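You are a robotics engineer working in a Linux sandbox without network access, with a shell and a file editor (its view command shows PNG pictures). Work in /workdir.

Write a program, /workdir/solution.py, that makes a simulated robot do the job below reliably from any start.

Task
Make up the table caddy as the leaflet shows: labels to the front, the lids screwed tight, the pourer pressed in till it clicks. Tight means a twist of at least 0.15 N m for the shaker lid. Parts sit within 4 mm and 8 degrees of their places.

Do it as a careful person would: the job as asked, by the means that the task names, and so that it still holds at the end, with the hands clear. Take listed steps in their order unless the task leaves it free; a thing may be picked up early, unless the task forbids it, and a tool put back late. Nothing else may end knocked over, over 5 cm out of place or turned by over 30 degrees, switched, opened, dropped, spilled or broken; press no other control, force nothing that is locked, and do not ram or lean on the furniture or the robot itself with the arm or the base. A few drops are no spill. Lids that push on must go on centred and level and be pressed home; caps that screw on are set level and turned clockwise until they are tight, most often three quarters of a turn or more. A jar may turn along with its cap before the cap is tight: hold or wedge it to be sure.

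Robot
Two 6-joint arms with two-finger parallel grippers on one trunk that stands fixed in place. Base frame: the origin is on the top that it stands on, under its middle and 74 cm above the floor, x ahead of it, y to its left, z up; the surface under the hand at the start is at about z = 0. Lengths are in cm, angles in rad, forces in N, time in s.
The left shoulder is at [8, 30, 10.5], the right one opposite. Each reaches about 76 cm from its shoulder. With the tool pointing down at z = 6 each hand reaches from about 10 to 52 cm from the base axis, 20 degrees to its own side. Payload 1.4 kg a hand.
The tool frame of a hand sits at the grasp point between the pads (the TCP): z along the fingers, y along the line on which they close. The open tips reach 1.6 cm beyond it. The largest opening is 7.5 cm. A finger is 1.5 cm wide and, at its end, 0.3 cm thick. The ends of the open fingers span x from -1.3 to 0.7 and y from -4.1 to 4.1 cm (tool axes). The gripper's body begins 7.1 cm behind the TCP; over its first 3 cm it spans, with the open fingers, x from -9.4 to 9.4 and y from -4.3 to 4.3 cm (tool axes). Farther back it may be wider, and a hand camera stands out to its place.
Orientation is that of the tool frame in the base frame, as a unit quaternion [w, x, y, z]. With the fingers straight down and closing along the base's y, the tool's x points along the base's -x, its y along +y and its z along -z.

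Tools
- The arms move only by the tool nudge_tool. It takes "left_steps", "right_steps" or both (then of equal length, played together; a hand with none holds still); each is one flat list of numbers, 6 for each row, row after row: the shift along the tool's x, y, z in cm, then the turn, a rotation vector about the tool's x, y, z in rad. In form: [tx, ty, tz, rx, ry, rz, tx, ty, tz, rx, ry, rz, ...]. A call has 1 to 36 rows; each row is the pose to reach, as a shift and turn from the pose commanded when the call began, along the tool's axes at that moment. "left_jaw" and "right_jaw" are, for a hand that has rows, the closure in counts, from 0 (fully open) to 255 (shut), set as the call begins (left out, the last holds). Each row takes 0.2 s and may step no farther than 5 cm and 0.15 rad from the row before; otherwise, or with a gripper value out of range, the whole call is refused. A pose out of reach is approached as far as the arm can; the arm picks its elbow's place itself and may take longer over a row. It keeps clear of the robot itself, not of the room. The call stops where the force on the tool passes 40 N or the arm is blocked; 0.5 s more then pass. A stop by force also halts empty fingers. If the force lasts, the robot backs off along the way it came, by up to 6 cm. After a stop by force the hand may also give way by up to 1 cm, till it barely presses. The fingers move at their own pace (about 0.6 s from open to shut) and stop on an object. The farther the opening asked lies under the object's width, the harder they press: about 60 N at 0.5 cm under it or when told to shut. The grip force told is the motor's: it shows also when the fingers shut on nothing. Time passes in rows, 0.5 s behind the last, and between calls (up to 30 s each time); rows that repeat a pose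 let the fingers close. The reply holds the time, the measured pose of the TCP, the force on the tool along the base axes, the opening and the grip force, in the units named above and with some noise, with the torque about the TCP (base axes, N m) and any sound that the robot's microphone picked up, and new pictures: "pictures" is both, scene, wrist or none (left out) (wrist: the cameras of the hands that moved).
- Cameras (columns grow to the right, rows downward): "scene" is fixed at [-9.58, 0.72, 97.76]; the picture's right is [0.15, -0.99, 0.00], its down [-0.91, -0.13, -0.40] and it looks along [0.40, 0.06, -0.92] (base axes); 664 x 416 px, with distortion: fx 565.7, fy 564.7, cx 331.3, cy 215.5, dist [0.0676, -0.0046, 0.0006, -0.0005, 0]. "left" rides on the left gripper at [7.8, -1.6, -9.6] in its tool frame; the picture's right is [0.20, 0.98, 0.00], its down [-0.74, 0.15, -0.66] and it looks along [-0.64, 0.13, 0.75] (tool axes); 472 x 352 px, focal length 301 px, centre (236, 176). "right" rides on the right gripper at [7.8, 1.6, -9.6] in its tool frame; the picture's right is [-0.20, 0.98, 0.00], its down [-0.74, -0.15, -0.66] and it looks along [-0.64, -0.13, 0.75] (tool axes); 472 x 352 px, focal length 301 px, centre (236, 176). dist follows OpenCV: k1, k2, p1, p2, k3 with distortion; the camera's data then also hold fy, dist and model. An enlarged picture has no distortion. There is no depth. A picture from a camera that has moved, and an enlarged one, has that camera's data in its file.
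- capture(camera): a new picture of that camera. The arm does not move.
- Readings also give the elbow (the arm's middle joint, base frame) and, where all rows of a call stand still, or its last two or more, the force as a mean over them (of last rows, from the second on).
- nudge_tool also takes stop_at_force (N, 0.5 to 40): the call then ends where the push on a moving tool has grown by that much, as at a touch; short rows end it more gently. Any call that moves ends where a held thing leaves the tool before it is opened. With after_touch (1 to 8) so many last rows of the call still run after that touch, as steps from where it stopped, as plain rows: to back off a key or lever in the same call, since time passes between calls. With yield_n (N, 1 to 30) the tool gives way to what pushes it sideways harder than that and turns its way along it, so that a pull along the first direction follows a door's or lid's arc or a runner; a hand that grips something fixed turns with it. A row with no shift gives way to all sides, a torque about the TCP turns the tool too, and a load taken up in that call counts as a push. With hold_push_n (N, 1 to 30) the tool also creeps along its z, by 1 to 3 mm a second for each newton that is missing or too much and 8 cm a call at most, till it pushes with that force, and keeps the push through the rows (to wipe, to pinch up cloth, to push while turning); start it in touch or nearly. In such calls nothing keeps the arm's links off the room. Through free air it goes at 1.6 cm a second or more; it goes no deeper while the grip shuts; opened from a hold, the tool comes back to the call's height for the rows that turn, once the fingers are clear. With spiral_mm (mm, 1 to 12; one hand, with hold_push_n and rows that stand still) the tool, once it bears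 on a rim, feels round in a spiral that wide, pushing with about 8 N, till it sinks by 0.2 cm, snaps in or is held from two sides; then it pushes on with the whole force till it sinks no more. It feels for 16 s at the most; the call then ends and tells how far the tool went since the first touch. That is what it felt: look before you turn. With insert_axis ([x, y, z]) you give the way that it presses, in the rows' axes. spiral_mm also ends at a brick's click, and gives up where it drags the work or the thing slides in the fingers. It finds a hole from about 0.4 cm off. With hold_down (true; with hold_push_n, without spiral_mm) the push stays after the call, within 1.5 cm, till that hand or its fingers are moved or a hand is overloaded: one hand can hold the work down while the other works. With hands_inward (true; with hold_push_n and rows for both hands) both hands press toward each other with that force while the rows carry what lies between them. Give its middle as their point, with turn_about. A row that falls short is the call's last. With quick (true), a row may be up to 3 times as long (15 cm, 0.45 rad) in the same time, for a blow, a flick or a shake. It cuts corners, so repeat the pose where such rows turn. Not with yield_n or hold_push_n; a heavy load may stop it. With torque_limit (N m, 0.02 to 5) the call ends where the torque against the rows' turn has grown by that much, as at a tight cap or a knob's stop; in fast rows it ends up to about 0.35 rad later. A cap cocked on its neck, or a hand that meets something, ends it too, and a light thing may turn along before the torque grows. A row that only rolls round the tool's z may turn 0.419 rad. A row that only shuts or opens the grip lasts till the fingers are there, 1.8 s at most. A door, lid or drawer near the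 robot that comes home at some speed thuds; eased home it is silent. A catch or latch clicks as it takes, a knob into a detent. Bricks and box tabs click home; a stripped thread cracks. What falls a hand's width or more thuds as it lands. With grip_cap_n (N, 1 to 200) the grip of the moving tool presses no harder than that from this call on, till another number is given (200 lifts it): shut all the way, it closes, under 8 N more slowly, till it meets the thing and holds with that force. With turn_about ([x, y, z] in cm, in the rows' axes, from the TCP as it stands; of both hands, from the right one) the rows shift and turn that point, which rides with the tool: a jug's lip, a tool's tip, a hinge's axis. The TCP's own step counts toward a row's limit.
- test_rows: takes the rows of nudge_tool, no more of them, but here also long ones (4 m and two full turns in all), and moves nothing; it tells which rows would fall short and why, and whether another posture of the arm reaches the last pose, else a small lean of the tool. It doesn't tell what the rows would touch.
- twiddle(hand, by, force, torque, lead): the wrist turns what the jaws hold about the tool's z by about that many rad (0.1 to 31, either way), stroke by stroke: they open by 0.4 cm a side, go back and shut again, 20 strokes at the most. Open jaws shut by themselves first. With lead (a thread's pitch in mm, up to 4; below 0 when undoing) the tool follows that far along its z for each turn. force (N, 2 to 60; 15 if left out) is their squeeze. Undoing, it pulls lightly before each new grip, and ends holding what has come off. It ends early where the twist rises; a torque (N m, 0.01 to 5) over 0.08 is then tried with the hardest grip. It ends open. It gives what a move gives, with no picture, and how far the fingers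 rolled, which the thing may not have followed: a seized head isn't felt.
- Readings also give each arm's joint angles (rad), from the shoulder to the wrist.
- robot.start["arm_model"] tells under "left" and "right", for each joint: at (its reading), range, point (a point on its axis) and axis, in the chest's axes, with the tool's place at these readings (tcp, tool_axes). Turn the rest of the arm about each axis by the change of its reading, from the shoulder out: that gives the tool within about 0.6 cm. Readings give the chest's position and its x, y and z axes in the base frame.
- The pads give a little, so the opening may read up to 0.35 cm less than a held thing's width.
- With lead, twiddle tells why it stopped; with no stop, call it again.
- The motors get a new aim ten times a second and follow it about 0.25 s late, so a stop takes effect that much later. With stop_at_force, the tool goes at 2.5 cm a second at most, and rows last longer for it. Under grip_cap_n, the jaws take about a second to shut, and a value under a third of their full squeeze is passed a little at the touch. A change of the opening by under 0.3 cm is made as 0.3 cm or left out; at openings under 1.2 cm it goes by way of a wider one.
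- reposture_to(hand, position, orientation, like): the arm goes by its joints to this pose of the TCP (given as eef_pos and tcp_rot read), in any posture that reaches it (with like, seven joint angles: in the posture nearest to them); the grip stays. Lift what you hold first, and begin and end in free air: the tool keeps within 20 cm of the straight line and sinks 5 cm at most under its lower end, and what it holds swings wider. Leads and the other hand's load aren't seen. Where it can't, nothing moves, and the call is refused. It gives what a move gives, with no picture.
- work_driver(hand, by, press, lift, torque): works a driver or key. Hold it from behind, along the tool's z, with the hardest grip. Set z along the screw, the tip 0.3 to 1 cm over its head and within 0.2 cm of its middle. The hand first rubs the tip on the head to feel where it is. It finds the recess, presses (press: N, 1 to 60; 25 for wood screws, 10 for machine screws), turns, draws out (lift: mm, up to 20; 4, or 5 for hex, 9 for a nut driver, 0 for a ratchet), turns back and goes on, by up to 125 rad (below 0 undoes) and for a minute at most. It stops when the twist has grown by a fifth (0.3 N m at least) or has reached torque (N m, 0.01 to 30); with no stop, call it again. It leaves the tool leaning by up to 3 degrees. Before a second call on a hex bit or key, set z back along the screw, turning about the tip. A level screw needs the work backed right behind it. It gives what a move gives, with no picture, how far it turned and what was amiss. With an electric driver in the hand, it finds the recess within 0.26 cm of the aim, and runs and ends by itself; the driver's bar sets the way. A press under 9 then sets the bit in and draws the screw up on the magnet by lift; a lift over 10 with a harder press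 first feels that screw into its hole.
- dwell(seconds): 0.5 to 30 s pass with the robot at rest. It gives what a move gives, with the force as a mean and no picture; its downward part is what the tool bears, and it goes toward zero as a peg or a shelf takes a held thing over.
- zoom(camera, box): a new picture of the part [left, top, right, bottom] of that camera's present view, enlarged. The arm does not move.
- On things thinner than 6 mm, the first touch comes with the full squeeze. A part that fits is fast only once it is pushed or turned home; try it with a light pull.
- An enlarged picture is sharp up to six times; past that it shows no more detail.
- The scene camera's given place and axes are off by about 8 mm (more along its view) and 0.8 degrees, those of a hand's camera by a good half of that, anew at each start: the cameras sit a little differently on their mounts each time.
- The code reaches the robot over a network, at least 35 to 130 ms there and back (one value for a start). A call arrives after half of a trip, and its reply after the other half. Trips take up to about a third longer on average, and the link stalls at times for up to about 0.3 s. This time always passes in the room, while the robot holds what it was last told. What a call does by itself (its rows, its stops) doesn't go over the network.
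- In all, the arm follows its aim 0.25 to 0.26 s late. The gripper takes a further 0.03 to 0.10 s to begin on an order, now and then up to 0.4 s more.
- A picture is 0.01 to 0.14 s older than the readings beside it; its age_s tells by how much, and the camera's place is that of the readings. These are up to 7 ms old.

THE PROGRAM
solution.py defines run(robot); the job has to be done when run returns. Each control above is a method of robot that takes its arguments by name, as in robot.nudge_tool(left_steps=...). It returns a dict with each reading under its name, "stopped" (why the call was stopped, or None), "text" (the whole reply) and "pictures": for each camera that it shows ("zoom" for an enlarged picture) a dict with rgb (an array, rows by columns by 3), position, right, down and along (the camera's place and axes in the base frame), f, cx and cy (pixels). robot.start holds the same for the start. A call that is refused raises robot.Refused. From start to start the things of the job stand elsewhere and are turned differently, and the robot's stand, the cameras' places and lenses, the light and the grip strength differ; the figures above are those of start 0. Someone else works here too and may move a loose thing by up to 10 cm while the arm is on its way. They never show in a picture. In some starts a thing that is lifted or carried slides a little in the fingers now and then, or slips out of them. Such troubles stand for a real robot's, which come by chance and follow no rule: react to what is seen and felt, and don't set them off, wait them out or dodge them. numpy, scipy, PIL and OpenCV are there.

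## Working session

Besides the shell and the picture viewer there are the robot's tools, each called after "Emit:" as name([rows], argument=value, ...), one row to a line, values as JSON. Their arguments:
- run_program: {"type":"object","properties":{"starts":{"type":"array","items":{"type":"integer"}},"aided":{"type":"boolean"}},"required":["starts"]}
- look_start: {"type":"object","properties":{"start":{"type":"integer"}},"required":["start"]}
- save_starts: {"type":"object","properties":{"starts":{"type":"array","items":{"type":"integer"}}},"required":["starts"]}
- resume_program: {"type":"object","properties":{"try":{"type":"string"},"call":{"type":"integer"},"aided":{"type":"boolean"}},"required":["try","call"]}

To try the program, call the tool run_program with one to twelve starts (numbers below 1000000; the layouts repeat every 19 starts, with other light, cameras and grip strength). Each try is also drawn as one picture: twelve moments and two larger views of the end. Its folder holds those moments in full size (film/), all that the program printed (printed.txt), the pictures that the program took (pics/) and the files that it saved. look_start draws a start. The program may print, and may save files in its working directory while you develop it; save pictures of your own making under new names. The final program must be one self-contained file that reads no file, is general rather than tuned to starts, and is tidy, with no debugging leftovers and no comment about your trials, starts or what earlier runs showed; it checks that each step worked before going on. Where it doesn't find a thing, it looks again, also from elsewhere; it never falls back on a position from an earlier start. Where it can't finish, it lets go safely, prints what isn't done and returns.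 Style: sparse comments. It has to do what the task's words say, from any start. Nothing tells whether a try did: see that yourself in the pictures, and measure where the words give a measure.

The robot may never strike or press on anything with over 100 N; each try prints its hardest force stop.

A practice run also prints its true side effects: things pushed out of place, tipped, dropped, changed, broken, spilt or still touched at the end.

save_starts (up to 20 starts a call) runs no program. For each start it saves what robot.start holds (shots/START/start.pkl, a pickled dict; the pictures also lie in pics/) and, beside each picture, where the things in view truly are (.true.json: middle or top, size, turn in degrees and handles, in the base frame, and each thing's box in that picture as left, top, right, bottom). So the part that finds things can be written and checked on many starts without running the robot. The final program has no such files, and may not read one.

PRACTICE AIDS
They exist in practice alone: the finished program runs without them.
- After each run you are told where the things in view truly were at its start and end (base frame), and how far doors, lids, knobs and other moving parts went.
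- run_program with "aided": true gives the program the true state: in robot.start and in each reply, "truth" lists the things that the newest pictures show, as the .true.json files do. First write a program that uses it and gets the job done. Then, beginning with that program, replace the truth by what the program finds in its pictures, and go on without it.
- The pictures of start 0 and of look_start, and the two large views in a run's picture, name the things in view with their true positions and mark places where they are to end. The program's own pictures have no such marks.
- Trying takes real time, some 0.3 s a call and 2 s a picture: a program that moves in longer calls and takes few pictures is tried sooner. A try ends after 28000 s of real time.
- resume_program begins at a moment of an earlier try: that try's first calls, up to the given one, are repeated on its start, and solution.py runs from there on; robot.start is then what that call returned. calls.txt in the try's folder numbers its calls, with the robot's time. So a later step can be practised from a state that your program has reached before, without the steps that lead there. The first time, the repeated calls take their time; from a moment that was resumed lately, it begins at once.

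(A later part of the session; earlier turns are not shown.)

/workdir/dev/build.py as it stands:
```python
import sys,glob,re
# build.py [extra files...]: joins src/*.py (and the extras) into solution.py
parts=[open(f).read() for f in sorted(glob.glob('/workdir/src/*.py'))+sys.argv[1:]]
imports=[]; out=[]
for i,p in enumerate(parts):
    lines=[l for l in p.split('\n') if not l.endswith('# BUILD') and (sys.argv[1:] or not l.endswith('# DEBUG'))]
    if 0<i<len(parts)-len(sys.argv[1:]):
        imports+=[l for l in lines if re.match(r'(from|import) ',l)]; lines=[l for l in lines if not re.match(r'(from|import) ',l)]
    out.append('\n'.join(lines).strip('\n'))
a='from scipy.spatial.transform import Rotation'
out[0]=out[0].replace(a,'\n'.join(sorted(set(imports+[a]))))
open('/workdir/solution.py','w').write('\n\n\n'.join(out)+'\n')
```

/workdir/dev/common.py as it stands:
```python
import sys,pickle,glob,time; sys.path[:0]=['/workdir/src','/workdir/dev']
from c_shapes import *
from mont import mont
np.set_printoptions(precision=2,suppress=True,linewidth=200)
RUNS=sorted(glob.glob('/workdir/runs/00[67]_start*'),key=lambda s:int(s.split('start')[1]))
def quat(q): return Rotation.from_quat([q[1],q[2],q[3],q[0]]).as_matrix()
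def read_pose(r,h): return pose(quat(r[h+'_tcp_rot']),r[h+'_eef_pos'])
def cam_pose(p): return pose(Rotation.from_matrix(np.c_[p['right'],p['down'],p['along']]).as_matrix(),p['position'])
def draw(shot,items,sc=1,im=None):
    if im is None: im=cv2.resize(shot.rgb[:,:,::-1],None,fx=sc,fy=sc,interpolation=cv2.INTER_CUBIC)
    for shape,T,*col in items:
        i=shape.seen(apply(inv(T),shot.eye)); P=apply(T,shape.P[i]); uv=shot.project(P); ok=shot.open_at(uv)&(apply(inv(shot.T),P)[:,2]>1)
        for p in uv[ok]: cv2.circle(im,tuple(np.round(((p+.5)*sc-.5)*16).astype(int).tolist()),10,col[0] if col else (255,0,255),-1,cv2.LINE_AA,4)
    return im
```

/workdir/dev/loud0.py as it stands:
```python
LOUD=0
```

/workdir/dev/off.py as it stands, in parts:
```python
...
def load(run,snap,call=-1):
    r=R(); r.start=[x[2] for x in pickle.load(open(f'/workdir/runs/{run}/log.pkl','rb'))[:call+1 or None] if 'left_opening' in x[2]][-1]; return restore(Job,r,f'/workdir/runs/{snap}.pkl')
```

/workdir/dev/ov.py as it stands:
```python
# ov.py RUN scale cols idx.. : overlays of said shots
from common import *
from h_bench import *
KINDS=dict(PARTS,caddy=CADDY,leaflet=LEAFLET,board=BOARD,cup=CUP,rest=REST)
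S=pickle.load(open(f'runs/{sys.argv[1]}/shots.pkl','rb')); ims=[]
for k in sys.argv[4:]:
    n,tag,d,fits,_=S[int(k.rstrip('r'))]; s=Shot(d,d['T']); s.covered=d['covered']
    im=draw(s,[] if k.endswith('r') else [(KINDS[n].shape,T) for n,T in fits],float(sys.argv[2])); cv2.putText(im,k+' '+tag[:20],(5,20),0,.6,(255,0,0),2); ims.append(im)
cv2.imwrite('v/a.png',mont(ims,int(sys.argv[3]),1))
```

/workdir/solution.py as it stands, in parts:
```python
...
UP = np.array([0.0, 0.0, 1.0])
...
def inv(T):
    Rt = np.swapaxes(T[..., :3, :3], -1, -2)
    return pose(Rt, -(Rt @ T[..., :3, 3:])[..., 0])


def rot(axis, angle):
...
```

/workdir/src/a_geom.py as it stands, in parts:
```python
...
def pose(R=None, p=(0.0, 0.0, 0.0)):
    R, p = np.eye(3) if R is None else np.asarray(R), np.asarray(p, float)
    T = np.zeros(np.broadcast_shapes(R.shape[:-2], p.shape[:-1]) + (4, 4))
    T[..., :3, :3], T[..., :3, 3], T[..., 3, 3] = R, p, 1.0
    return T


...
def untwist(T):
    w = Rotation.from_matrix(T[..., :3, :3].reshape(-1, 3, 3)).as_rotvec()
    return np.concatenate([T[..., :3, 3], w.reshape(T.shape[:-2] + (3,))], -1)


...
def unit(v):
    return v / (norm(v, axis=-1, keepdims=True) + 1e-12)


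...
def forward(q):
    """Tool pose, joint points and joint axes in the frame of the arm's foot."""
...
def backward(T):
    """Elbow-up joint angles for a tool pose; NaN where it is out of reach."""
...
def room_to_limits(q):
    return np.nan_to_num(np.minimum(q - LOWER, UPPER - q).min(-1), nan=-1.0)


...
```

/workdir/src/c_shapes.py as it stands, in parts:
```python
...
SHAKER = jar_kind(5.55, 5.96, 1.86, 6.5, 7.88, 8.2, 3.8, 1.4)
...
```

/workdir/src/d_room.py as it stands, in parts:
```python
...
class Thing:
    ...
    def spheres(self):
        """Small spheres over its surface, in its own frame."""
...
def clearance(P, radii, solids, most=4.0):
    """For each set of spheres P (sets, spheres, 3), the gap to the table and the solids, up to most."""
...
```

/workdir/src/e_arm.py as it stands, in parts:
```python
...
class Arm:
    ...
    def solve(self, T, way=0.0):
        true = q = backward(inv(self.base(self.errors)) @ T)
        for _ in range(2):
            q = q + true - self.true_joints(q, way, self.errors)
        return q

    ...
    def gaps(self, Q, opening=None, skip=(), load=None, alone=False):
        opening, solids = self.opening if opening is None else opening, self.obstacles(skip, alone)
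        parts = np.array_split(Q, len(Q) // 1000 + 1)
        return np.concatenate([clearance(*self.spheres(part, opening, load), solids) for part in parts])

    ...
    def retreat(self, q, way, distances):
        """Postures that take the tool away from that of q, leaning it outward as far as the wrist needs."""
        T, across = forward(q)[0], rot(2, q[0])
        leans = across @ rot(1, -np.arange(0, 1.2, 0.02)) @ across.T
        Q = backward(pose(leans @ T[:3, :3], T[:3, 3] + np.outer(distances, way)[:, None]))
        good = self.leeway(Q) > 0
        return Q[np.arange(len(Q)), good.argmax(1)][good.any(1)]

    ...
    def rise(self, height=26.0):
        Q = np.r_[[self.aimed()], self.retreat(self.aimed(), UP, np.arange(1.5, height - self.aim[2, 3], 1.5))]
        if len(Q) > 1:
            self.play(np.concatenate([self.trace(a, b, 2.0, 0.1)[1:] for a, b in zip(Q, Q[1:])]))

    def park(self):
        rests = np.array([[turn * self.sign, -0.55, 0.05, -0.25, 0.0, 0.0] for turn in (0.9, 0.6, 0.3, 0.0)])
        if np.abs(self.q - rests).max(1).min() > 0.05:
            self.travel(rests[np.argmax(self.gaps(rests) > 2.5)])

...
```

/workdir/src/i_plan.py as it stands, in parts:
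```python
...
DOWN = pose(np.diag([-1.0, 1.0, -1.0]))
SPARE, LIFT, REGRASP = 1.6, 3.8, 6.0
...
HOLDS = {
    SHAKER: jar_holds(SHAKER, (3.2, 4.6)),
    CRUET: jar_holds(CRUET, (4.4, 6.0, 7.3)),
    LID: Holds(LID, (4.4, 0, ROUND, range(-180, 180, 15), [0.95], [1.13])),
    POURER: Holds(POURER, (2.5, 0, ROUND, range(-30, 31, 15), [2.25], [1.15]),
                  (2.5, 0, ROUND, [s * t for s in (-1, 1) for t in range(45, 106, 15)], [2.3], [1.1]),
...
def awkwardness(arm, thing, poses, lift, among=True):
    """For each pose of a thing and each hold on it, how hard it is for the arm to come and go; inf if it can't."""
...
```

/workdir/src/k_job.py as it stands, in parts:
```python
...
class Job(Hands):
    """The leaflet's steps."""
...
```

```bash
cd /workdir && cat src/k_job.py
```

```text
from j_hands import *  # BUILD


# ---------------------------------------------------------------- the job

LID_TOUCH, LID_HOME, POURER_HOME, SIGN_FOOT = 7.6, 7.0, 11.2, 1.0
TURN, PITCH, TIGHT = 0.04, 0.045, 0.4


def stroke(arm, T, G, skip):
    """The longest run of tool poses by which an arm can turn a lid at T clockwise with the hold G."""
    tools = T @ spin(2, -np.arange(0, 4 * np.pi, TURN)) @ G
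    Q = arm.solve(np.array([tools, raised(tools, 1.2), raised(tools, -1.2)]))
    good = np.flatnonzero((arm.leeway(Q).min(0) > 0.03) & (arm.gaps(np.nan_to_num(Q[0]), 6.2, skip, alone=True) > 0.5))
    return tools[max(np.split(good, np.flatnonzero(np.diff(good) > 1) + 1), key=len)]


def stroke_costs(arm, T, skip):
    holds = HOLDS[LID]
    cost = np.full(len(holds.G), np.inf)
    for tilt in (-30, -15, 0, 15):
        angle = TURN * len(stroke(arm, T, holds.G[holds.tilt == tilt][0], skip))
        cost[holds.tilt == tilt] = 5 * ramp(angle, 4, 1) + abs(tilt) / 30 if angle > 0.9 else np.inf
    return cost


class Job(Hands):
    """The leaflet's steps."""

    pressed = False

    def fetch(self, thing, goal, whim):
        """Ends with a thing in a hand that can bring it to its goal."""
        for _ in range(5):
            self.inspect(thing)
            leg = plan(self.arms, thing, goal if thing.faced or thing.name not in PRINT else None, whim)
            say(" leg", versus(thing), leg.arm.side, "tilt %.0f w%.1f cost %.1f" % (HOLDS[thing.kind].tilt[leg.hold], HOLDS[thing.kind].width[leg.hold], leg.cost), "final" if leg.final else leg.end[:3, 3])  # DEBUG
            self.grasp(thing, leg)
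            self.lift(leg.arm)
            if leg.final:
                return leg.arm
            self.set_down(leg.arm, leg.end)
        raise Trouble(f"the {thing.name} cannot be turned the right way")

    def gauge(self, thing, under=None):
        """Measures a thing that has been put in its place; gives its pose on what is under it, as seen in the same pictures."""
        shots = []
        for _ in range(4):
            shots.append(self.close_up(thing, shots, also=under))
            fit = fuse(thing, thing.T, shots[-2:])
            say("   gauge %.2f" % merit(fit), shot=shots[-1], fits=[(thing, fit.T)])  # DEBUG
            if len(shots) > 1 and merit(fit) > LIKELY:
                thing.move_to(fit.T)
                return inv(fuse(under, under.T, shots[-2:]).T if under else self.spot_caddy(shots[-1])) @ thing.T
        self.relocate(thing)
        raise Trouble(f"the {thing.name} is not where it was put")

    def spot(self, thing, shot):
        fit = coloured(thing, track(thing, thing.T, shot, on_table(thing, thing.T, 0.15, 0.08, 0.008, 0.03)), [shot])
        say("   spot %.2f %.0f" % (merit(fit), fit.amount), fit.T[:3, 3] - thing.T[:3, 3], shot=shot, fits=[(thing, fit.T)])  # DEBUG
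        if fit.amount < 45:
            return fit.T if fit.support > 0.4 else thing.T
        if merit(fit) < 0.45:
            raise Trouble(f"the {thing.name} is no longer where it was")
        return fit.T

    def pocket(self, jar, whim):
        place = shift((POCKET_X, POCKETS[jar.name], POCKET_FLOOR))
        if not sits(jar, self.caddy.T @ place):
            goal = Goal(self.caddy.T @ place, 3.0)
            arm = self.fetch(jar, goal, whim)
            aim = partial(self.poise, arm, goal.T, goal.hover, lambda shot: self.spot_caddy(shot) @ place)
            self.feed(arm, aim, CADDY_TOP - POCKET_FLOOR, 0.12)
            self.let_go(arm, goal.T)
        jar.faced = False
        self.inspect(jar)
        say(" pocketed", versus(jar))  # DEBUG
        if not (jar.faced and sits(jar, self.caddy.T @ place)):
            raise Trouble(f"the {jar.name} does not sit right")

    def cap(self, jar, whim):
        if whim:
            self.pocket(jar, whim)
        start = raised(jar.T, LID_TOUCH)
        lids = [thing for thing in self.room.things if thing.kind is LID]
        lids = [lid for lid in lids if not self.in_caddy(lid) or norm(lid.T[:2, 3] - start[:2, 3]) < 4] or lids
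        lid = min(lids, key=lambda lid: norm(lid.middle - start[:3, 3]))
        goal = Goal(start, 1.4, lambda arm: stroke_costs(arm, start, (jar, lid)))
        again = centred(inv(jar.T) @ lid.T, LID_TOUCH + 0.4)
        if again:
            leg = plan(self.arms, lid, goal, whim)
            arm, G = leg.arm, HOLDS[LID].G[leg.hold]
            lid.T = leg.start = stroke(arm, lid.T, G, (jar, lid))[3] @ inv(G)
            self.grasp(lid, leg)
        else:
            arm = self.fetch(lid, goal, whim)
            first = stroke(arm, start, inv(arm.grip), (jar, lid))[3] @ arm.grip
            tool = self.poise(arm, first, goal.hover, lambda shot: raised(self.spot(jar, shot), LID_TOUCH))
            arm.settle(raised(tool, 0.8), 0.04)
            for height in (0.4, 0.0, -0.3):
                arm.settle(raised(tool, height), 0, 1)
                say("   seat", arm=arm, T=tool)  # DEBUG
            if arm.emptied():
                raise Trouble("the lid slipped out of the fingers")
            lid.T = tool @ arm.grip
        turned = self.screw(arm, jar, lid)
        seat = self.gauge(lid, jar)
        say(" capped %.1f" % turned, versus(lid), versus(jar), seat[:3, 3])  # DEBUG
        if not centred(seat, LID_HOME + (0.6 if turned > 5 or again else 0.25)):
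            raise Trouble(f"the {jar.name} shaker's lid is not down")

    def screw(self, arm, jar, lid):
        """Turns a lid that is held on its jar till it is tight, pressing on it so that the caddy stays put.

        Gives the angle that it took.
        """
        G, arm.held, snug, turned = inv(arm.grip), None, False, 0.0
        for _ in range(14):
            tools = stroke(arm, lid.T, G, (jar, lid))
            k, sunk = apart(arm.tool(), tools)[1].argmin(), 0.0
            if arm.opening > 5:
                arm.play(arm.solve(tools[k::-3]))
                arm.settle(tools[0], 0.08, 3)
                arm.jaws(0)
                k = 0
            while k < len(tools) - 1 and not arm.emptied():
                part = tools[[k + 1] * 3] if snug else tools[k + 1:k + 37]
                sunk = min(sunk + PITCH * TURN * len(part), lid.T[2, 3] - jar.T[2, 3] - LID_HOME)
                stopped = arm.play(arm.solve(raised(part, -sunk - (1.2 if snug else 0.5))), torque_limit=0.6 if snug else 0.15)
                k, before = apart(arm.tool(arm.aimed()), tools)[1].argmin(), k
                turned += TURN * (k - before)
                say("   turn", k, "%.2f" % sunk, arm=arm, T=raised(tools[k], -sunk))  # DEBUG
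                if snug and (arm.torque[2] > TIGHT or stopped):
                    k = apart(arm.tool(), tools)[1].argmin()
                    lid.T = raised(tools[k], -sunk) @ inv(G) @ spin(2, 0.09)
                    arm.glide(lid.T @ G, 0.4)
                    self.release(arm, 4.4, 3.0)
                    return turned
                snug = snug or stopped or arm.torque[2] > 0.18
            lid.T = raised(lid.T, -sunk)
            arm.glide(raised(tools[k], -sunk), 0.6)
            arm.jaws(6)
            G = HOLDS[LID].G[arm.leg.hold]
        raise Trouble("the lid does not take")

    def plug(self, cruet, pourer, whim):
        if whim:
            self.pocket(cruet, whim)
        holds, home = HOLDS[POURER], raised(cruet.T, POURER_HOME)
        # The wrist gives way too much to press with a hold from the side.
        sideways = np.abs(holds.tilt) > 30
        goal = Goal(home, 2.3, lambda arm: np.where(holds.usual, 4.0 * sideways, np.inf))
        if not centred(inv(cruet.T) @ pourer.T, POURER_HOME + 0.6):
            arm = self.fetch(pourer, goal, whim)
            aim = partial(self.poise, arm, arm.leg.end, goal.hover, lambda shot: raised(self.spot(cruet, shot), POURER_HOME))
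            self.feed(arm, aim, 1.3, 0.1)
            if sideways[arm.leg.hold]:
                self.let_go(arm, home)
                if not centred(self.gauge(pourer, cruet), POURER_HOME + 0.6):
                    raise Trouble("the pourer is not in the neck")
        if not any(arm.held for arm in self.arms):
            self.grasp(pourer, plan(self.arms, pourer, goal, whim))
        arm = next(arm for arm in self.arms if arm.held)
        clicked, firm = self.press(arm)
        self.let_go(arm, home)
        # A pourer that is home already gives no second click.
        done, self.pressed = clicked or (firm and self.pressed), clicked or firm
        seat = self.gauge(pourer, cruet)
        say(" plugged", versus(pourer), versus(cruet), seat[:3, 3])  # DEBUG
        if not (done and centred(seat, POURER_HOME + 0.6)):
            raise Trouble("the pourer has not clicked in")

    def press(self, arm):
        """Pushes the held thing straight down, harder and harder; tells if it clicked, and if it took the full push."""
        tool, arm.sounds = arm.tool(), []
        for _ in range(40):
            arm.settle(raised(tool, arm.tool()[2, 3] - tool[2, 3] - 0.45), 0, 1, 0.4)
            say("   press", arm=arm, T=tool)  # DEBUG
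            clicked, firm = any("snap" in heard or "click" in heard for heard in arm.sounds), arm.force[2] > 22
            if clicked or firm:
                break
        return clicked, firm

    def post(self, sign, whim):
        slot = shift((*SLOT[:2], SIGN_FOOT))
        goal = Goal(self.caddy.T @ slot, SLOT[2] - SIGN_FOOT + 0.9)
        if not sits(sign, goal.T):
            arm = self.fetch(sign, goal, whim)
            self.feed(arm, partial(self.line_up, arm, goal.hover), SLOT[2] - SIGN_FOOT, 0.12)
            self.leave_plumb(arm)
        for tries_left in range(max(2 - whim, 0), -1, -1):
            seat = self.gauge(sign)
            say(" posted", versus(sign), (inv(slot) @ seat)[:3, 3], "lean %.1f" % (57.3 * seat[0, 2]))  # DEBUG
            if not sits(sign, goal.T):
                raise Trouble("the sign does not sit right")
            if abs(seat[0, 2]) < 0.028 or not tries_left:
                return
            leg = plan(self.arms, sign, goal, whim)
            self.grasp(sign, leg)
            self.watch(leg.arm)
            self.leave_plumb(leg.arm)

    def line_up(self, arm, hover):
        """Holds the sign over its slot; gives the tool's pose that puts it in."""
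        place = inv(self.caddy.T) @ arm.leg.end
        T = self.poise(arm, arm.leg.end, hover, lambda shot: self.spot_caddy(shot) @ place) @ arm.grip
        self.watch(arm)
        arm.grip = inv(arm.tool()) @ self.side_view(arm, T @ inv(place))
        return T @ inv(arm.grip)

    def watch(self, arm):
        """Brings the other hand's camera in line with the edge of the held sign."""
        with contextlib.suppress(Trouble):
            self.come_near(arm.held, [], grid((-0.6, 0.6), [0.8 * arm.other.sign], [0]) @ self.caddy.T[:3, :3].T)

    def side_view(self, arm, caddy):
        """The held sign's pose as the other hand sees it next to the caddy, which is taken to be at the given pose."""
        sign = arm.held
        shot = screen_off(arm.other.look(np.r_[sign.corners, apply(caddy, block((-1, -4, 3), (5, 4, 3)))]), self.room.things)
        shot.screens += [(arm, arm.tool(), faces_of(piece)) for piece in finger_corners(arm.opening + 0.2)]
        shot.T = caddy @ inv(self.spot_caddy(shot)) @ shot.T
        fit = track(sign, sign.T, shot, spread(sign, sign.T, caddy, 0.2, 0.03, 0.1, 0.003, 0.03, 0.01))
        say("   side %.1f %.2f %.0f" % (57.3 * (inv(caddy) @ fit.T)[0, 2], fit.support, fit.amount), fit.T[:3, 3] - sign.T[:3, 3], arm=arm, shot=shot, fits=[(sign, fit.T)])  # DEBUG
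        return fit.T if fit.support > 0.5 and fit.amount > 25 else sign.T

    def leave_plumb(self, arm):
        """Stands the held sign plumb in its slot, so that it doesn't tip, and lets it go."""
        arm.relax()
        for _ in range(4):
            lean = (inv(self.caddy.T) @ self.side_view(arm, self.caddy.T))[0, 2]
            if abs(lean) < 0.005:
                break
            foot = pose(self.caddy.T[:3, :3], arm.held.T[:3, 3])
            arm.settle(foot @ spin(1, -lean) @ inv(foot) @ arm.tool(), 0.03, 4)
        self.let_go(arm, arm.held.T)

    # ------------------------------------------------------------ seeing it through

    def recover(self, attempt):
        """Frees the hands after a step has gone wrong, and finds again what may have moved."""
        dropped = []
        for arm in self.arms:
            arm.relax()
            if arm.held and arm.emptied():
                dropped.append(arm.held)
                arm.held = None
            elif arm.held:
                self.put_back(arm)
            elif arm.opening > 0.3 and arm.reply[arm.side + "_grip_force"] > 10:
                self.release(arm, arm.opening, 3.0)
            arm.rise()
        for thing in dropped:
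            self.relocate(thing)
        if self.awake:
            self.check_caddy()
        if self.awake and attempt in (2, 5):
            for thing in [thing for thing in self.room.things if thing.kind in HOLDS and not self.in_caddy(thing)]:
                with contextlib.suppress(Trouble):
                    self.inspect(thing)

    def persist(self, step, *things):
        """Tries a step, each time less bound to the easiest way; tells whether it got done."""
        for attempt in range(8):
            try:
                if attempt:
                    self.recover(attempt)
                step(*things, attempt)
                return True
            except Exception as trouble:
                print(f"setback: {trouble}")
                say(" ", blame())  # DEBUG
                snap(self, "trouble%d" % len(ROBOT.log))  # DEBUG
        return False

    def make_up(self):
        """Works through the leaflet; gives what is left undone."""
        if not self.persist(self.wake):
            return ["everything"]
        snap(self, "wake")  # DEBUG
        shakers, cruet = [self.room[name] for name in ("cheese", "chilli", "oregano")], self.room["oil"]
        steps = [(f"{jar.name} shaker in its pocket", self.pocket, jar) for jar in shakers]
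        steps += [(f"lid tight on the {jar.name} shaker", self.cap, jar) for jar in shakers]
        steps += [("cruet in its pocket", self.pocket, cruet), ("pourer pressed in", self.plug, cruet, self.room["pourer"]),
                  ("sign in its slot", self.post, self.room["sign"])]
        while steps and self.persist(*steps[0][1:]):
            steps.pop(0)
            snap(self, str(9 - len(steps)))  # DEBUG
        return [step[0] for step in steps]

    def stand_clear(self):
        for arm in self.arms:
            try:
                if arm.held and not arm.emptied():
                    self.put_back(arm)
            except Exception:
                self.lower(arm, raised(arm.tool(), -arm.held.corners[:, 2].min()))
                self.let_go(arm, arm.held.T)
            arm.held = None
            arm.rise()
        for arm in self.arms:
            with contextlib.suppress(Trouble):
                arm.park()


def sits(thing, T, near=0.6, askew=0.14):
    far, turned = apart(thing.T, T if thing.name in PRINT else thing.alike(T))
    return far < near and turned < askew


def centred(seat, height):
    """Whether a cap with this pose on its jar is level on the neck, no higher than given."""
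    return norm(seat[:2, 3]) < 0.65 and height - 2 < seat[2, 3] < height and seat[2, 2] > np.cos(0.1)


def run(robot):
    job = Job(robot)
    undone = job.make_up()
    job.stand_clear()
    print("not done: " + "; ".join(undone) if undone else "the caddy is made up")
```

```bash
cd /workdir && cat dev/off.py dev/calls.py dev/harness.py | head -170; ls runs/032_start52 | head -30; python dev/calls.py 032_start52 211 226 | cut -c1-260
```

```text
# offline state: b=load(run,snap,call)
from common import *
from k_job import *
import builtins; builtins.say=lambda *a,**k:None; builtins.versus=lambda t:''
src=open('/workdir/dev/harness.py').read(); exec(src[:src.index('_run=run')].replace('def say','def _say'))
class R:
    Refused=RuntimeError
def load(run,snap,call=-1):
    r=R(); r.start=[x[2] for x in pickle.load(open(f'/workdir/runs/{run}/log.pkl','rb'))[:call+1 or None] if 'left_opening' in x[2]][-1]; return restore(Job,r,f'/workdir/runs/{snap}.pkl')
import sys; sys.path.insert(0,'/workdir/dev')
from common import *
from k_job import *
run=sys.argv[1]; L=pickle.load(open(f'runs/{run}/log.pkl','rb'))
aim={h:read_pose(L[0][2],h) for h in SIDES}
for i,(n,k,r) in enumerate(L[:int(sys.argv[3])]):
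    show=i>=int(sys.argv[2])
    if n=='reposture_to': aim[k['hand']]=pose(quat(k['orientation']),k['position'])
    if n!='nudge_tool':
        if show: print(i,n)
        continue
    h='left' if 'left_steps' in k else 'right'; st=np.array(k[h+'_steps']).reshape(-1,6); R=read_pose(r,h); foot=shift((6,30*SIDES[h],0))
    keys=[x for x in r if 'reach' in x]
    aim[h]=R if r['stopped'] or keys else aim[h]@twist(st[-1])
    q,qa=backward(inv(foot)@R),backward(inv(foot)@aim[h])
    if show: print(i,h[0],len(st),R[:3,3],'aim-',aim[h][:3,3]-R[:3,3],'q',q,'lag',(1000*(qa-q)).round().astype(int),'F',r[h+'_force'],'op',r[h+'_opening'],(r['stopped'] or '')[:50],keys or '')
import pickle,time as _time,traceback,os
np.set_printoptions(precision=2,suppress=True,linewidth=200)
FULL={'cheese':'cheese shaker','chilli':'chilli shaker','oregano':'oregano shaker','oil':'oil cruet','lid':'shaker lid','pourer':'oil pourer','sign':'table number sign','rest':'sign rest','leaflet':'caddy leaflet','caddy':'table caddy','board':'parts board'}
KINDS=dict(PARTS,caddy=CADDY,leaflet=LEAFLET,board=BOARD,cup=CUP,rest=REST)
SHOTS=[]; LINES=[]; LOUD=globals().get('LOUD',1)
class Logged:
    def __init__(s,robot):
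        s._r=robot; s.start=robot.start; s.Refused=robot.Refused; s.log=[('start',{},dict(robot.start))]; s.truth=[]; s._t(robot.start)
    def _t(s,r):
        new=[t for t in r.get('truth') or [] if 'size' in t]
        s.truth=[o for o in s.truth if not any(t['name']==o['name'] and ('lid' not in t['name'] or norm(np.subtract(t['centre'],o['centre']))<3) for t in new)]+new
    def __getattr__(s,n):
        def f(**k):
            r=getattr(s._r,n)(**k); s._t(r); s.log.append((n,k,{a:b for a,b in r.items() if a!='pictures'}))
            odd=[l for l in r['text'].split('\n') if any(w in l.lower() for w in('sound','heard','click','thud','stopped','out of reach','crack'))]
            if odd: say('  !',' '.join(odd)[:200])
            return {a:b for a,b in r.items() if a!='truth'}
        return f
def versus(th):
    ts=[t for t in ROBOT.truth if th.name in FULL and t['name'].endswith(FULL[th.name])]
    tilt=np.degrees(np.arccos(np.clip(th.T[2,2],-1,1))); own='%s %s t%.0f y%.0f'%(th.name,th.middle.round(1),tilt,np.degrees(np.arctan2(th.T[1,0],th.T[0,0])))
    if not ts: return own
    t=min(ts,key=lambda t:norm(th.middle-t['centre'])); d=th.middle-t['centre']
    yaw=np.degrees(wrap(np.arctan2(th.T[1,0],th.T[0,0])-np.radians(t['yaw']+90),2*np.pi if th.faced else np.pi/2)) if t['tilt']<30 and not th.kind.round else 0
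    bad=norm(d[:2] if th.name in('board','caddy') else d)>.4 or abs(tilt-t['tilt'])>4 or abs(yaw)>4
    return '%s%s d%s t%.0f/%d y%.0f%s'%('BAD ' if bad else '',th.name,d.round(2),tilt,t['tilt'],yaw,' faced' if th.faced else '')
def strip(s): return dict(rgb=s.rgb,f=s.f,cx=s.c[0]+.5,cy=s.c[1]+.5,T=s.T,covered=s.covered,side=s.arm.side,tint=getattr(s.arm,'tint',None))
def say(*a,arm=None,T=None,shot=None,fits=()):
    a=list(a)
    if arm:
        r,h=arm.reply,arm.side; a+=['F',r[h+'_force'],'Mz',r[h+'_wrist_torque'][2],'op',r[h+'_opening']]
        if T is not None: a+=['err',arm.tool()[:3,3]-T[:3,3],'%.1f'%(57.3*apart(arm.tool(),T)[1])]
    if shot is not None:
        SHOTS.append((len(ROBOT.log)-1,a[0].strip(),strip(shot),[(t.name,T) for t,T in fits],list(ROBOT.truth))); a+=['#%d'%(len(SHOTS)-1)]
        if ROBOT.truth: a+=[versus(Thing(t.name,t.kind,T,t.faced)) for t,T in fits]
    line=' '.join(map(str,a)); LINES.append('%d %s'%(len(ROBOT.log)-1,line))
    if len(line)-len(line.lstrip())<=LOUD: print(LINES[-1])
def snap(b,tag):
    n=len(ROBOT.log)-1+globals().get('BASE',0)
    arms=[{k:getattr(a,k) for k in('errors','way','aim','seat','tint','margin','grip','clasp') if hasattr(a,k)}|dict(leg=a.leg and (a.leg.hold,a.leg.start,a.leg.end,a.leg.final,a.leg.cost),held=a.held and b.room.things.index(a.held),lens=dict(rgb=a.lens.rgb,f=a.lens.f,cx=a.lens.c[0]+.5,cy=a.lens.c[1]+.5)) for a in b.arms]
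    pickle.dump(dict(n=n,arms=arms,cal=b.calibration and [b.calibration.sightings[a] for a in b.arms],things=[(t.name,t.T,t.faced) for t in b.room.things]),open(f'snap_{tag}.pkl','wb')); LINES.append(f'snap {tag} call {n} MB {peak()}')
def restore(cls,robot,path):
    global BASE
    D=pickle.load(open(path,'rb')); BASE=D['n']
    pics={h:dict(d['lens'],right=[1,0,0],down=[0,1,0],along=[0,0,1],position=[0,0,0]) for h,d in zip(SIDES,D['arms'])}
    robot.start=dict(robot.start,pictures=pics); b=cls(robot)
    for n,T,f in D['things']: b.room.add(Thing(n,KINDS[n],T,f))
    b.caddy=b.room['caddy']; x,y=b.caddy.T[:2,3]; b.room.fence(x+36,y+63,y-76)
    b.awake=True; b.calibration=Calibration(b.arms,b.caddy)
    for a,s in zip(b.arms,D.get('cal') or [[(np.zeros(6),)]]*2): b.calibration.sightings[a]=s
    for a,d in zip(b.arms,D['arms']):
        for k,v in d.items():
            if k not in('lens','held'): setattr(a,k,v)
        a.leg=d.get('leg') and Leg(a,*d['leg']); a.postures=a.stances(); a.held=d['held'] and b.room.things[d['held']]
    return b
def peak(): return __import__('resource').getrusage(0).ru_maxrss//1024
def blame(): return ' < '.join('%s:%d'%(f.name,f.lineno) for f in traceback.extract_tb(__import__('sys').exc_info()[2])[::-1][:5])
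_run=run
_init=Job.__init__
def _i(s,r):
    global JOB
    JOB=s; _init(s,r)
Job.__init__=_i
def run(robot):
    global ROBOT
    ROBOT=R=Logged(robot); t=_time.process_time()
    try: _run(R)
    except Exception:
        print(' < '.join('%s:%d'%(f.name,f.lineno) for f in traceback.extract_tb(__import__('sys').exc_info()[2])[::-1]),traceback.format_exc().split('\n')[-2]); snap(JOB,'end')
    finally:
        print('calls',len(R.log),'cpu %.0f'%(_time.process_time()-t),'MB',peak()); pickle.dump(R.log,open('log.pkl','wb')); pickle.dump(SHOTS,open('shots.pkl','wb')); open('lines.txt','w').write('\n'.join(LINES)+'\n')
calls.txt
film
film.png
lines.txt
log.pkl
pics
printed.txt
shots.pkl
snap_1.pkl
snap_trouble220.pkl
snap_trouble238.pkl
snap_trouble294.pkl
snap_trouble312.pkl
snap_trouble330.pkl
snap_trouble388.pkl
snap_trouble406.pkl
snap_trouble424.pkl
snap_wake.pkl
solution.py
211 zoom
212 l 14 [18.39 45.75 29.29] aim- [ 0.03 -0.09  0.15] q [ 0.9  -0.55  0.05 -0.25  0.01 -0.  ] lag [  4  -2  -4   1 -10   0] F [1.1, -0.8, 1.0] op 0.0  
213 r 4 [ 18.47 -45.75  29.46] aim- [-0.05  0.09 -0.02] q [-0.9  -0.54  0.05 -0.25  0.    0.01] lag [ 2 -5  4  0 -3 -6] F [-0.2, 0.7, -0.5] op 7.46  
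214 r 34 [15.92 21.39  8.56] aim- [ 0.    0.27 -0.12] q [ 1.19  0.5   0.07 -1.37  0.8   0.7 ] lag [ 1 11 -8 -5  5  5] F [0.1, -1.3, -0.9] op 7.46  
215 capture
216 r 3 [15.5  22.45  7.95] aim- [-0.06  0.22 -0.11] q [ 1.2   0.55  0.03 -1.38  0.82  0.71] lag [  1  11 -11   0   6   1] F [-0.5, -1.8, 0.0] op 7.46  
217 r 2 [15.38 22.67  7.86] aim- [-0.1   0.24 -0.13] q [ 1.2   0.56  0.02 -1.38  0.83  0.71] lag [  4  10 -11   3  -2   0] F [0.4, -2.1, -0.5] op 7.46  
218 r 5 [14.35 23.67  7.07] aim- [0. 0. 0.] q [ 1.23  0.59 -0.   -1.41  0.81  0.69] lag [0 0 0 0 0 0] F [-1.1, -3.4, 0.8] op 7.46  ['right hand out of reach, approached as far as the arm can']
219 r 3 [15.33 23.    7.43] aim- [ 0.11 -0.33  0.41] q [ 1.21  0.57  0.01 -1.4   0.81  0.7 ] lag [ -6 -12   0  21   8  12] F [0.5, 1.0, -0.8] op 7.46  
220 l 2 [18.38 45.72 29.32] aim- [ 0.01  0.03 -0.03] q [ 0.9  -0.55  0.05 -0.25  0.01 -0.  ] lag [-3  1  1 -1  4  1] F [-0.4, 0.0, -0.4] op 0.0  
221 r 2 [15.21 23.15  7.53] aim- [ 0.12 -0.15 -0.1 ] q [ 1.21  0.57  0.02 -1.41  0.81  0.7 ] lag [-4  1 -1  9  3  3] F [0.2, -0.5, -1.5] op 7.46  
222 r 12 [15.42 23.06 25.56] aim- [-0.09 -0.06 -0.13] q [ 1.21  0.59 -0.74 -0.67  0.81  0.7 ] lag [  1   8 -13  17   1   1] F [-2.0, -2.1, -2.3] op 7.46  
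223 r 36 [ 18.45 -45.57  29.26] aim- [-0.03 -0.09  0.18] q [-0.9  -0.56  0.06 -0.26  0.01  0.01] lag [  4   8 -13   7 -12 -11] F [0.7, 0.4, 1.2] op 7.46  
224 l 15 [28.12 15.66 22.21] aim- [0.04 0.05 0.04] q [-0.81 -0.87  0.81 -0.88  0.61  1.86] lag [-3 -3  4 -5  8  1] F [0.9, -0.2, 0.9] op 0.0  
225 capture
```

```bash
cd /workdir && grep -n "!\|trouble\|<" runs/032_start54/lines.txt | cut -c1-220; grep -h "would meet" runs/*/lines.txt | sed 's/.*(row [0-9]*: //' | sed 's/short by.*//' | sort | uniq -c; grep -l "would meet" runs/*/lines.txt
```

```text
134:298   ! stopped in row 33 (left hand): the torque grew by the amount asked; the commanded pose is now the measured one
168:373   ! stopped in row 3 (left hand): the torque grew by the amount asked; the commanded pose is now the measured one
206:448   ! stopped in row 3 (left hand): the torque grew by the amount asked; the commanded pose is now the measured one
275:557   ! heard: snap
320:637   grasp:1787 < post:2126 < persist:2194
321:snap trouble638 call 637 MB 504
328:655   grasp:1787 < post:2126 < persist:2194
329:snap trouble656 call 655 MB 504
      9 the arm would meet the robot's body; 
runs/029_start37/lines.txt
runs/032_start52/lines.txt
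```

```bash
cd /workdir && sed -n 305,350p runs/032_start54/lines.txt | cut -c1-200; python dev/calls.py 032_start54 626 640 | cut -c1-260; grep -n -B3 -A3 "would meet" runs/029_start37/lines.txt | cut -c1-200
```

```text
610    lower F [-0.1, -0.7, -0.9] Mz 0.03 op 5.5 err [ 0.01  0.02 -0.03] 0.1
611    lower F [0.8, 0.5, -0.9] Mz 0.01 op 5.5 err [ 0.02  0.01 -0.19] 0.2
612    lower F [1.0, 1.8, -0.1] Mz 0.01 op 5.5 err [-0.02  0.    0.02] 0.1
613    lower F [1.6, 4.6, 2.2] Mz -0.04 op 5.5 err [ 0.03 -0.05  0.08] 0.1
614    lower F [0.2, 1.6, 1.8] Mz -0.01 op 5.5 err [0.03 0.05 0.38] 0.3
615    lower F [-0.2, 2.9, 4.1] Mz -0.02 op 5.5 err [ 0.02 -0.04  0.79] 0.9
617    caddy 0.89 40 [-0.04  0.02 -0.01 -0.03  0.17 -0.17] #100 caddy d[ 0.08  0.13 -0.21] t0/0 y-0
617    side -0.6 0.86 28 [ 0.01  0.01 -0.03] F [-0.2, -2.6, 0.9] Mz 0.0 op 5.5 #101 sign d[ 0.02  0.19 -0.19] t1/1 y-1 faced
622    caddy 0.90 44 [-0.03  0.02 -0.03 -0.01  0.17 -0.15] #102 caddy d[ 0.08  0.13 -0.23] t0/0 y-0
622    side 0.1 0.88 28 [-0.02  0.01 -0.05] F [-1.0, -2.2, -0.7] Mz 0.01 op 5.5 #103 sign d[ 0.06  0.21 -0.24] t1/1 y-1 faced
628    gauge 0.93 #104 sign d[-0.04  0.12 -0.15] t2/2 y0 faced
630    gauge 1.00 #105 sign d[ 0.01  0.19 -0.16] t2/2 y-0 faced
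630    caddy 0.85 45 [ 0.06 -0.02 -0.03 -0.02  0.14  0.08] #106 caddy d[ 0.17  0.09 -0.23] t0/0 y0
630  posted sign d[ 0.01  0.19 -0.16] t2/2 y-0 faced [-0.12  0.09 -0.1 ] lean -2.1
633    pregrasp 0.62 0.00 66 [ 1.22 -0.05  0.04] #107 BAD sign d[ 1.26  0.14 -0.13] t2/2 y-1 faced
637   grasp:1787 < post:2126 < persist:2194
snap trouble638 call 637 MB 504
642   caddy at 0.85 239 [-0.07  0.11  0.09] #108 caddy d[ 0.07  0.2  -0.11] t1/0 y-0
645    gauge 0.91 #109 sign d[ 0.03  0.32 -0.1 ] t3/3 y-0 faced
647    gauge 0.93 #110 sign d[ 0.13  0.31 -0.14] t3/3 y-0 faced
647    caddy 0.66 116 [ 0.05 -0.02 -0.   -0.13  0.4  -0.24] #111 caddy d[ 0.18  0.09 -0.2 ] t0/0 y-0
647  posted sign d[ 0.13  0.31 -0.14] t3/3 y-0 faced [ 0.    0.21 -0.08] lean -3.1
650    pregrasp 0.63 0.00 64 [ 1.07 -0.06  0.04] #112 BAD sign d[ 1.32  0.24 -0.1 ] t2/3 y1 faced
655   grasp:1787 < post:2126 < persist:2194
snap trouble656 call 655 MB 504
660   caddy at 0.85 253 [-0.08  0.11  0.08] #113 caddy d[ 0.05  0.2  -0.12] t1/0 y-0
663    gauge 0.91 #114 sign d[-0.01  0.26 -0.09] t3/3 y-0 faced
665    gauge 0.94 #115 sign d[ 0.14  0.29 -0.12] t3/3 y-0 faced
665    caddy 0.66 117 [ 0.12 -0.04 -0.01 -0.09  0.16 -0.24] #116 caddy d[ 0.24  0.07 -0.21] t0/0 y-0
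665  posted sign d[ 0.14  0.29 -0.12] t3/3 y-0 faced [-0.06  0.1  -0.07] lean -2.8
snap 9 call 665 MB 504
626 r 29 [ 18.32 -46.03  29.44] aim- [ 0.1   0.37 -0.  ] q [-0.92 -0.54  0.05 -0.25  0.    0.01] lag [ 16  -8   3   4  -3 -10] F [-0.4, 0.0, 0.7] op 6.8  
627 l 11 [36.58 11.56 17.38] aim- [0.06 0.12 0.17] q [-0.43 -0.39  0.71 -1.23  0.03  1.35] lag [ 5 -1 -6  6 -3 -2] F [-0.4, 1.4, -0.4] op 5.76  
628 zoom
629 l 14 [36.56 20.5  15.61] aim- [0.1  0.15 0.09] q [ 0.08  0.21  0.08 -0.36 -0.84 -0.19] lag [ 7  8 -9 11 -9 -9] F [-1.1, 0.1, -1.3] op 5.76  
630 zoom
631 l 4 [36.57 20.49 15.62] aim- [0.09 0.16 0.08] q [ 0.08  0.22  0.08 -0.36 -0.85 -0.19] lag [  5   5  -9  10  -3 -10] F [-1.2, -1.1, -0.3] op 2.07  
632 l 16 [40.52 16.54 19.24] aim- [0.09 0.26 0.05] q [-0.04  0.24 -0.11 -0.2  -0.51  1.63] lag [  6   6 -12  13   4  -2] F [-1.4, 0.4, -0.7] op 2.07  
633 capture
634 l 4 [41.81 15.91 18.07] aim- [ 0.17  0.09 -0.01] q [-0.06  0.29 -0.13 -0.23 -0.51  1.65] lag [  3  13 -17  11   0  -8] F [-0.9, 0.8, -0.5] op 2.07  
635 l 2 [41.98 15.88 18.  ] aim- [0.1  0.13 0.04] q [-0.06  0.31 -0.15 -0.22 -0.51  1.65] lag [  3  11 -17  14   2 -11] F [0.7, -0.6, -0.4] op 2.07  
636 l 9 [43.13 12.97 16.63] aim- [-0.94  0.03 -3.74] q [-0.12  0.27  0.01 -0.48 -0.57  1.74] lag [-25  47  39   8  73   1] F [-0.2, 4.4, 9.7] op 2.07  
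637 l 8 [41.84 15.64 18.01] aim- [0.14 0.36 0.05] q [-0.06  0.3  -0.13 -0.24 -0.52  1.65] lag [  5   8 -21  17  16  -8] F [-0.7, -0.7, -0.1] op 2.07  
638 l 2 [41.81 15.5  17.87] aim- [0.03 0.14 0.14] q [-0.07  0.3  -0.12 -0.25 -0.52  1.66] lag [ 4  2 -8  9 -2 -2] F [1.1, -0.4, 1.2] op 2.07  
639 l 5 [41.89 15.46 25.29] aim- [-0.05  0.18  0.22] q [-0.07  0.29 -0.4  -0.05 -0.52  1.66] lag [ 5 -4 -3  4  0 -4] F [3.5, 0.2, 1.9] op 2.07  
73-173    lower F [1.9, -0.2, -1.0] Mz 0.0 op 4.56 err [ 0.04 -0.02 -0.01] 0.3
74-174    lower F [1.4, -0.5, 2.4] Mz -0.02 op 4.56 err [ 0.04 -0.06  0.25] 0.2
75-175    lower F [0.1, -0.6, 9.8] Mz 0.01 op 4.56 err [0.02 0.02 0.59] 0.7
76:179   ! left hand out of reach, approached as far as the arm can: row 20 (row 20: the arm would meet the robot's body; short by 0.2 cm and 0.14 rad)
77-179   travel:938 < take_stance:1055 < close_up:1507 < measure:1515 < inspect:1529
78-snap trouble180 call 179 MB 440
79-184   caddy at 0.84 370 [0.03 0.13 0.17] #23 caddy d[ 0.08  0.08 -0.03] t1/0 y0
```

View /workdir/runs/032_start52/film.png

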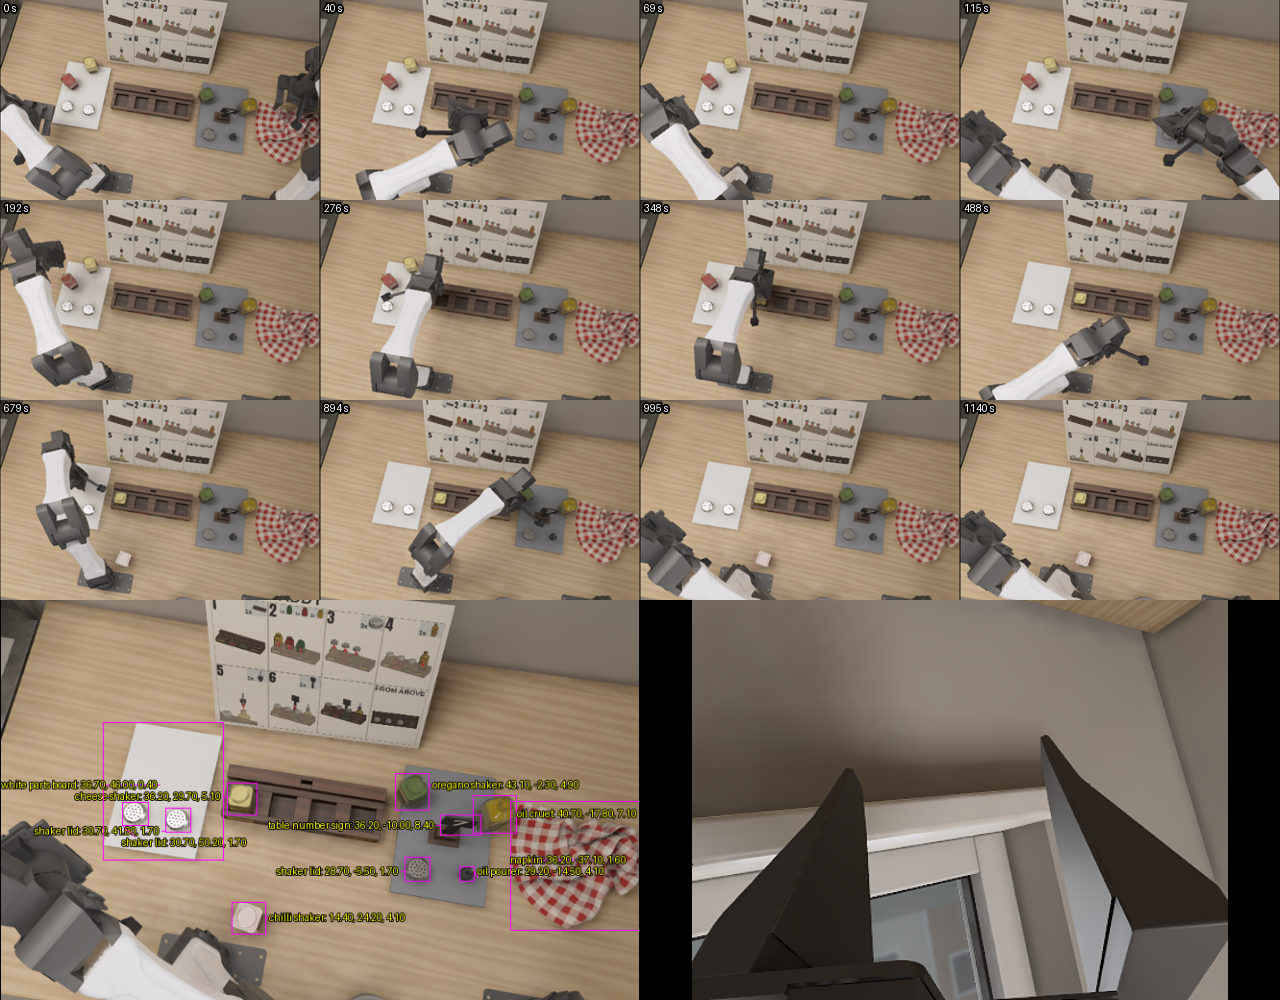

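```bash
cd /workdir && export OMP_NUM_THREADS=1 && python dev/ov.py 032_start54 1.5 2 107 107r && cat > dev/y1.py <<'E'
import sys; sys.path.insert(0,'/workdir/dev')
from off import *
b=load('032_start52','032_start52/snap_trouble238',237)
th=b.room['chilli']; H=HOLDS[SHAKER]
for arm in b.arms:
    c=awkwardness(arm,th,th.T[None],LIFT)[0]
    for g in np.flatnonzero(np.isfinite(c)):
        T=th.T@H.G[g]; print(arm.side,g,'w',H.width[g],'tilt',H.tilt[g],'cost %.1f'%c[g],T[:3,3],'z',T[:3,2],'x',T[:3,0],'q',arm.solve(T),'gap',arm.gaps(arm.solve(T)[None],7.5,(th,),alone=True))
E
python dev/y1.py
```

```text
right 426 w 5.9 tilt -60.0 cost 7.1 [14.53 24.28  4.6 ] z [-0.49  0.71 -0.5 ] x [ 0.28 -0.41 -0.87] q [ 1.27  0.64 -0.02 -1.48  0.75  0.63] gap [0.29]
right 427 w 5.9 tilt -60.0 cost 6.3 [14.92 23.71  5.  ] z [-0.49  0.71 -0.5 ] x [ 0.28 -0.41 -0.87] q [ 1.26  0.62 -0.01 -1.47  0.75  0.64] gap [0.69]
```

View /workdir/v/a.png

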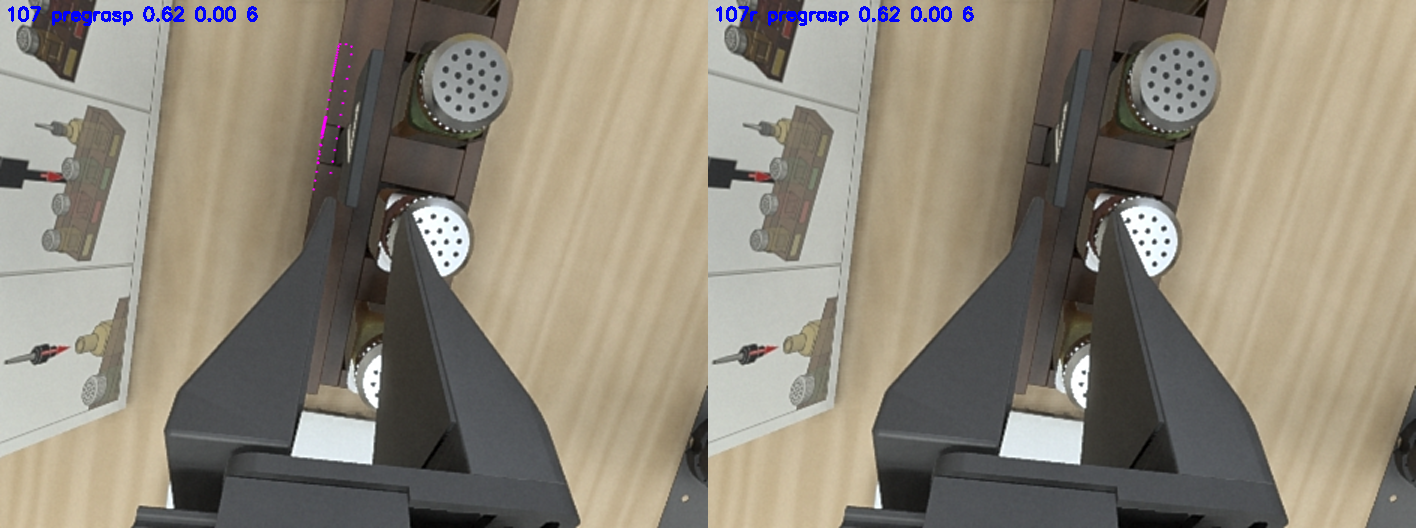

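```bash
cd /workdir && export OMP_NUM_THREADS=1 && cat dev/x5.py | head -30; cat > dev/x9.py <<'E'
def _run(robot):
    job=Job(robot); out=[]
    for arm in job.arms: arm.rise()
    for arm in job.arms: arm.park()
    rng=np.random.default_rng(1)
    for arm in job.arms[::-1]:
        for target in ([6,30],[6,-30],[0,0]):
            if arm.side=='left' and target[1]<0: continue
            if arm.side=='right' and target[1]<0: continue
            n=0
            while n<(130 if target[1] else 50):
                a=rng.uniform(-1.6,.6) if target[1] else rng.uniform(-1,1); r=rng.uniform(6,16) if target[1] else rng.uniform(5,16)
                p=np.r_[target[0]+r*np.cos(a),target[1]+r*np.sin(a),rng.uniform(2,9)]
                T=pose(rot(2,rng.uniform(0,6.3))@rot(1,np.radians(rng.choice(np.arange(-75,76,15)))),p)@DOWN
                q=backward(inv(arm.foot)@T)
                if not room_to_limits(q)>.04: continue
                P,rad=arm.spheres(q[None],7.5)
                if (P[0,:,2]-rad).min()<0: continue
                g=clearance(P,rad,job.room.fixtures)[0]
                if not -3.5<g<2.5: continue
                up=arm.retreat(q,UP,[18.]); up=up[0] if len(up) else q
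                out_=arm.retreat(q,unit(np.r_[p[:2]-target,0]),[6.]); out_=out_[0] if len(out_) else q
                Q=np.r_[np.linspace(arm.q,up,14)[1:],np.linspace(up,out_,8)[1:],np.linspace(out_,q,9)[1:]]
                aims=arm.foot@forward(Q)[0]
                try: rep=robot.test_rows(**{arm.side+'_steps':untwist(inv(arm.aim)@aims).ravel().tolist()}); txt=rep['text']
                except robot.Refused as e: txt='REFUSED '+str(e)
                out.append((arm.side,target,q,g,txt,Q)); n+=1
                if n<3: print(txt[:400])
    pickle.dump(out,open('probe.pkl','wb'))
E
python dev/build.py dev/loud0.py dev/harness.py dev/x9.py; grep -n "_run" dev/x5.py dev/harness.py | head
```

```text
LOUD=1
def run(robot):
    b=restore(Job,robot,'/workdir/runs/018_start4/snap_oil.pkl')
    b.plug(b.room['oil'],b.room['pourer'],0); snap(b,'pourer')
    b.post(b.room['sign'],0)
    for a in b.arms: a.park()
dev/harness.py:58:_run=run
dev/harness.py:67:    try: _run(R)
```

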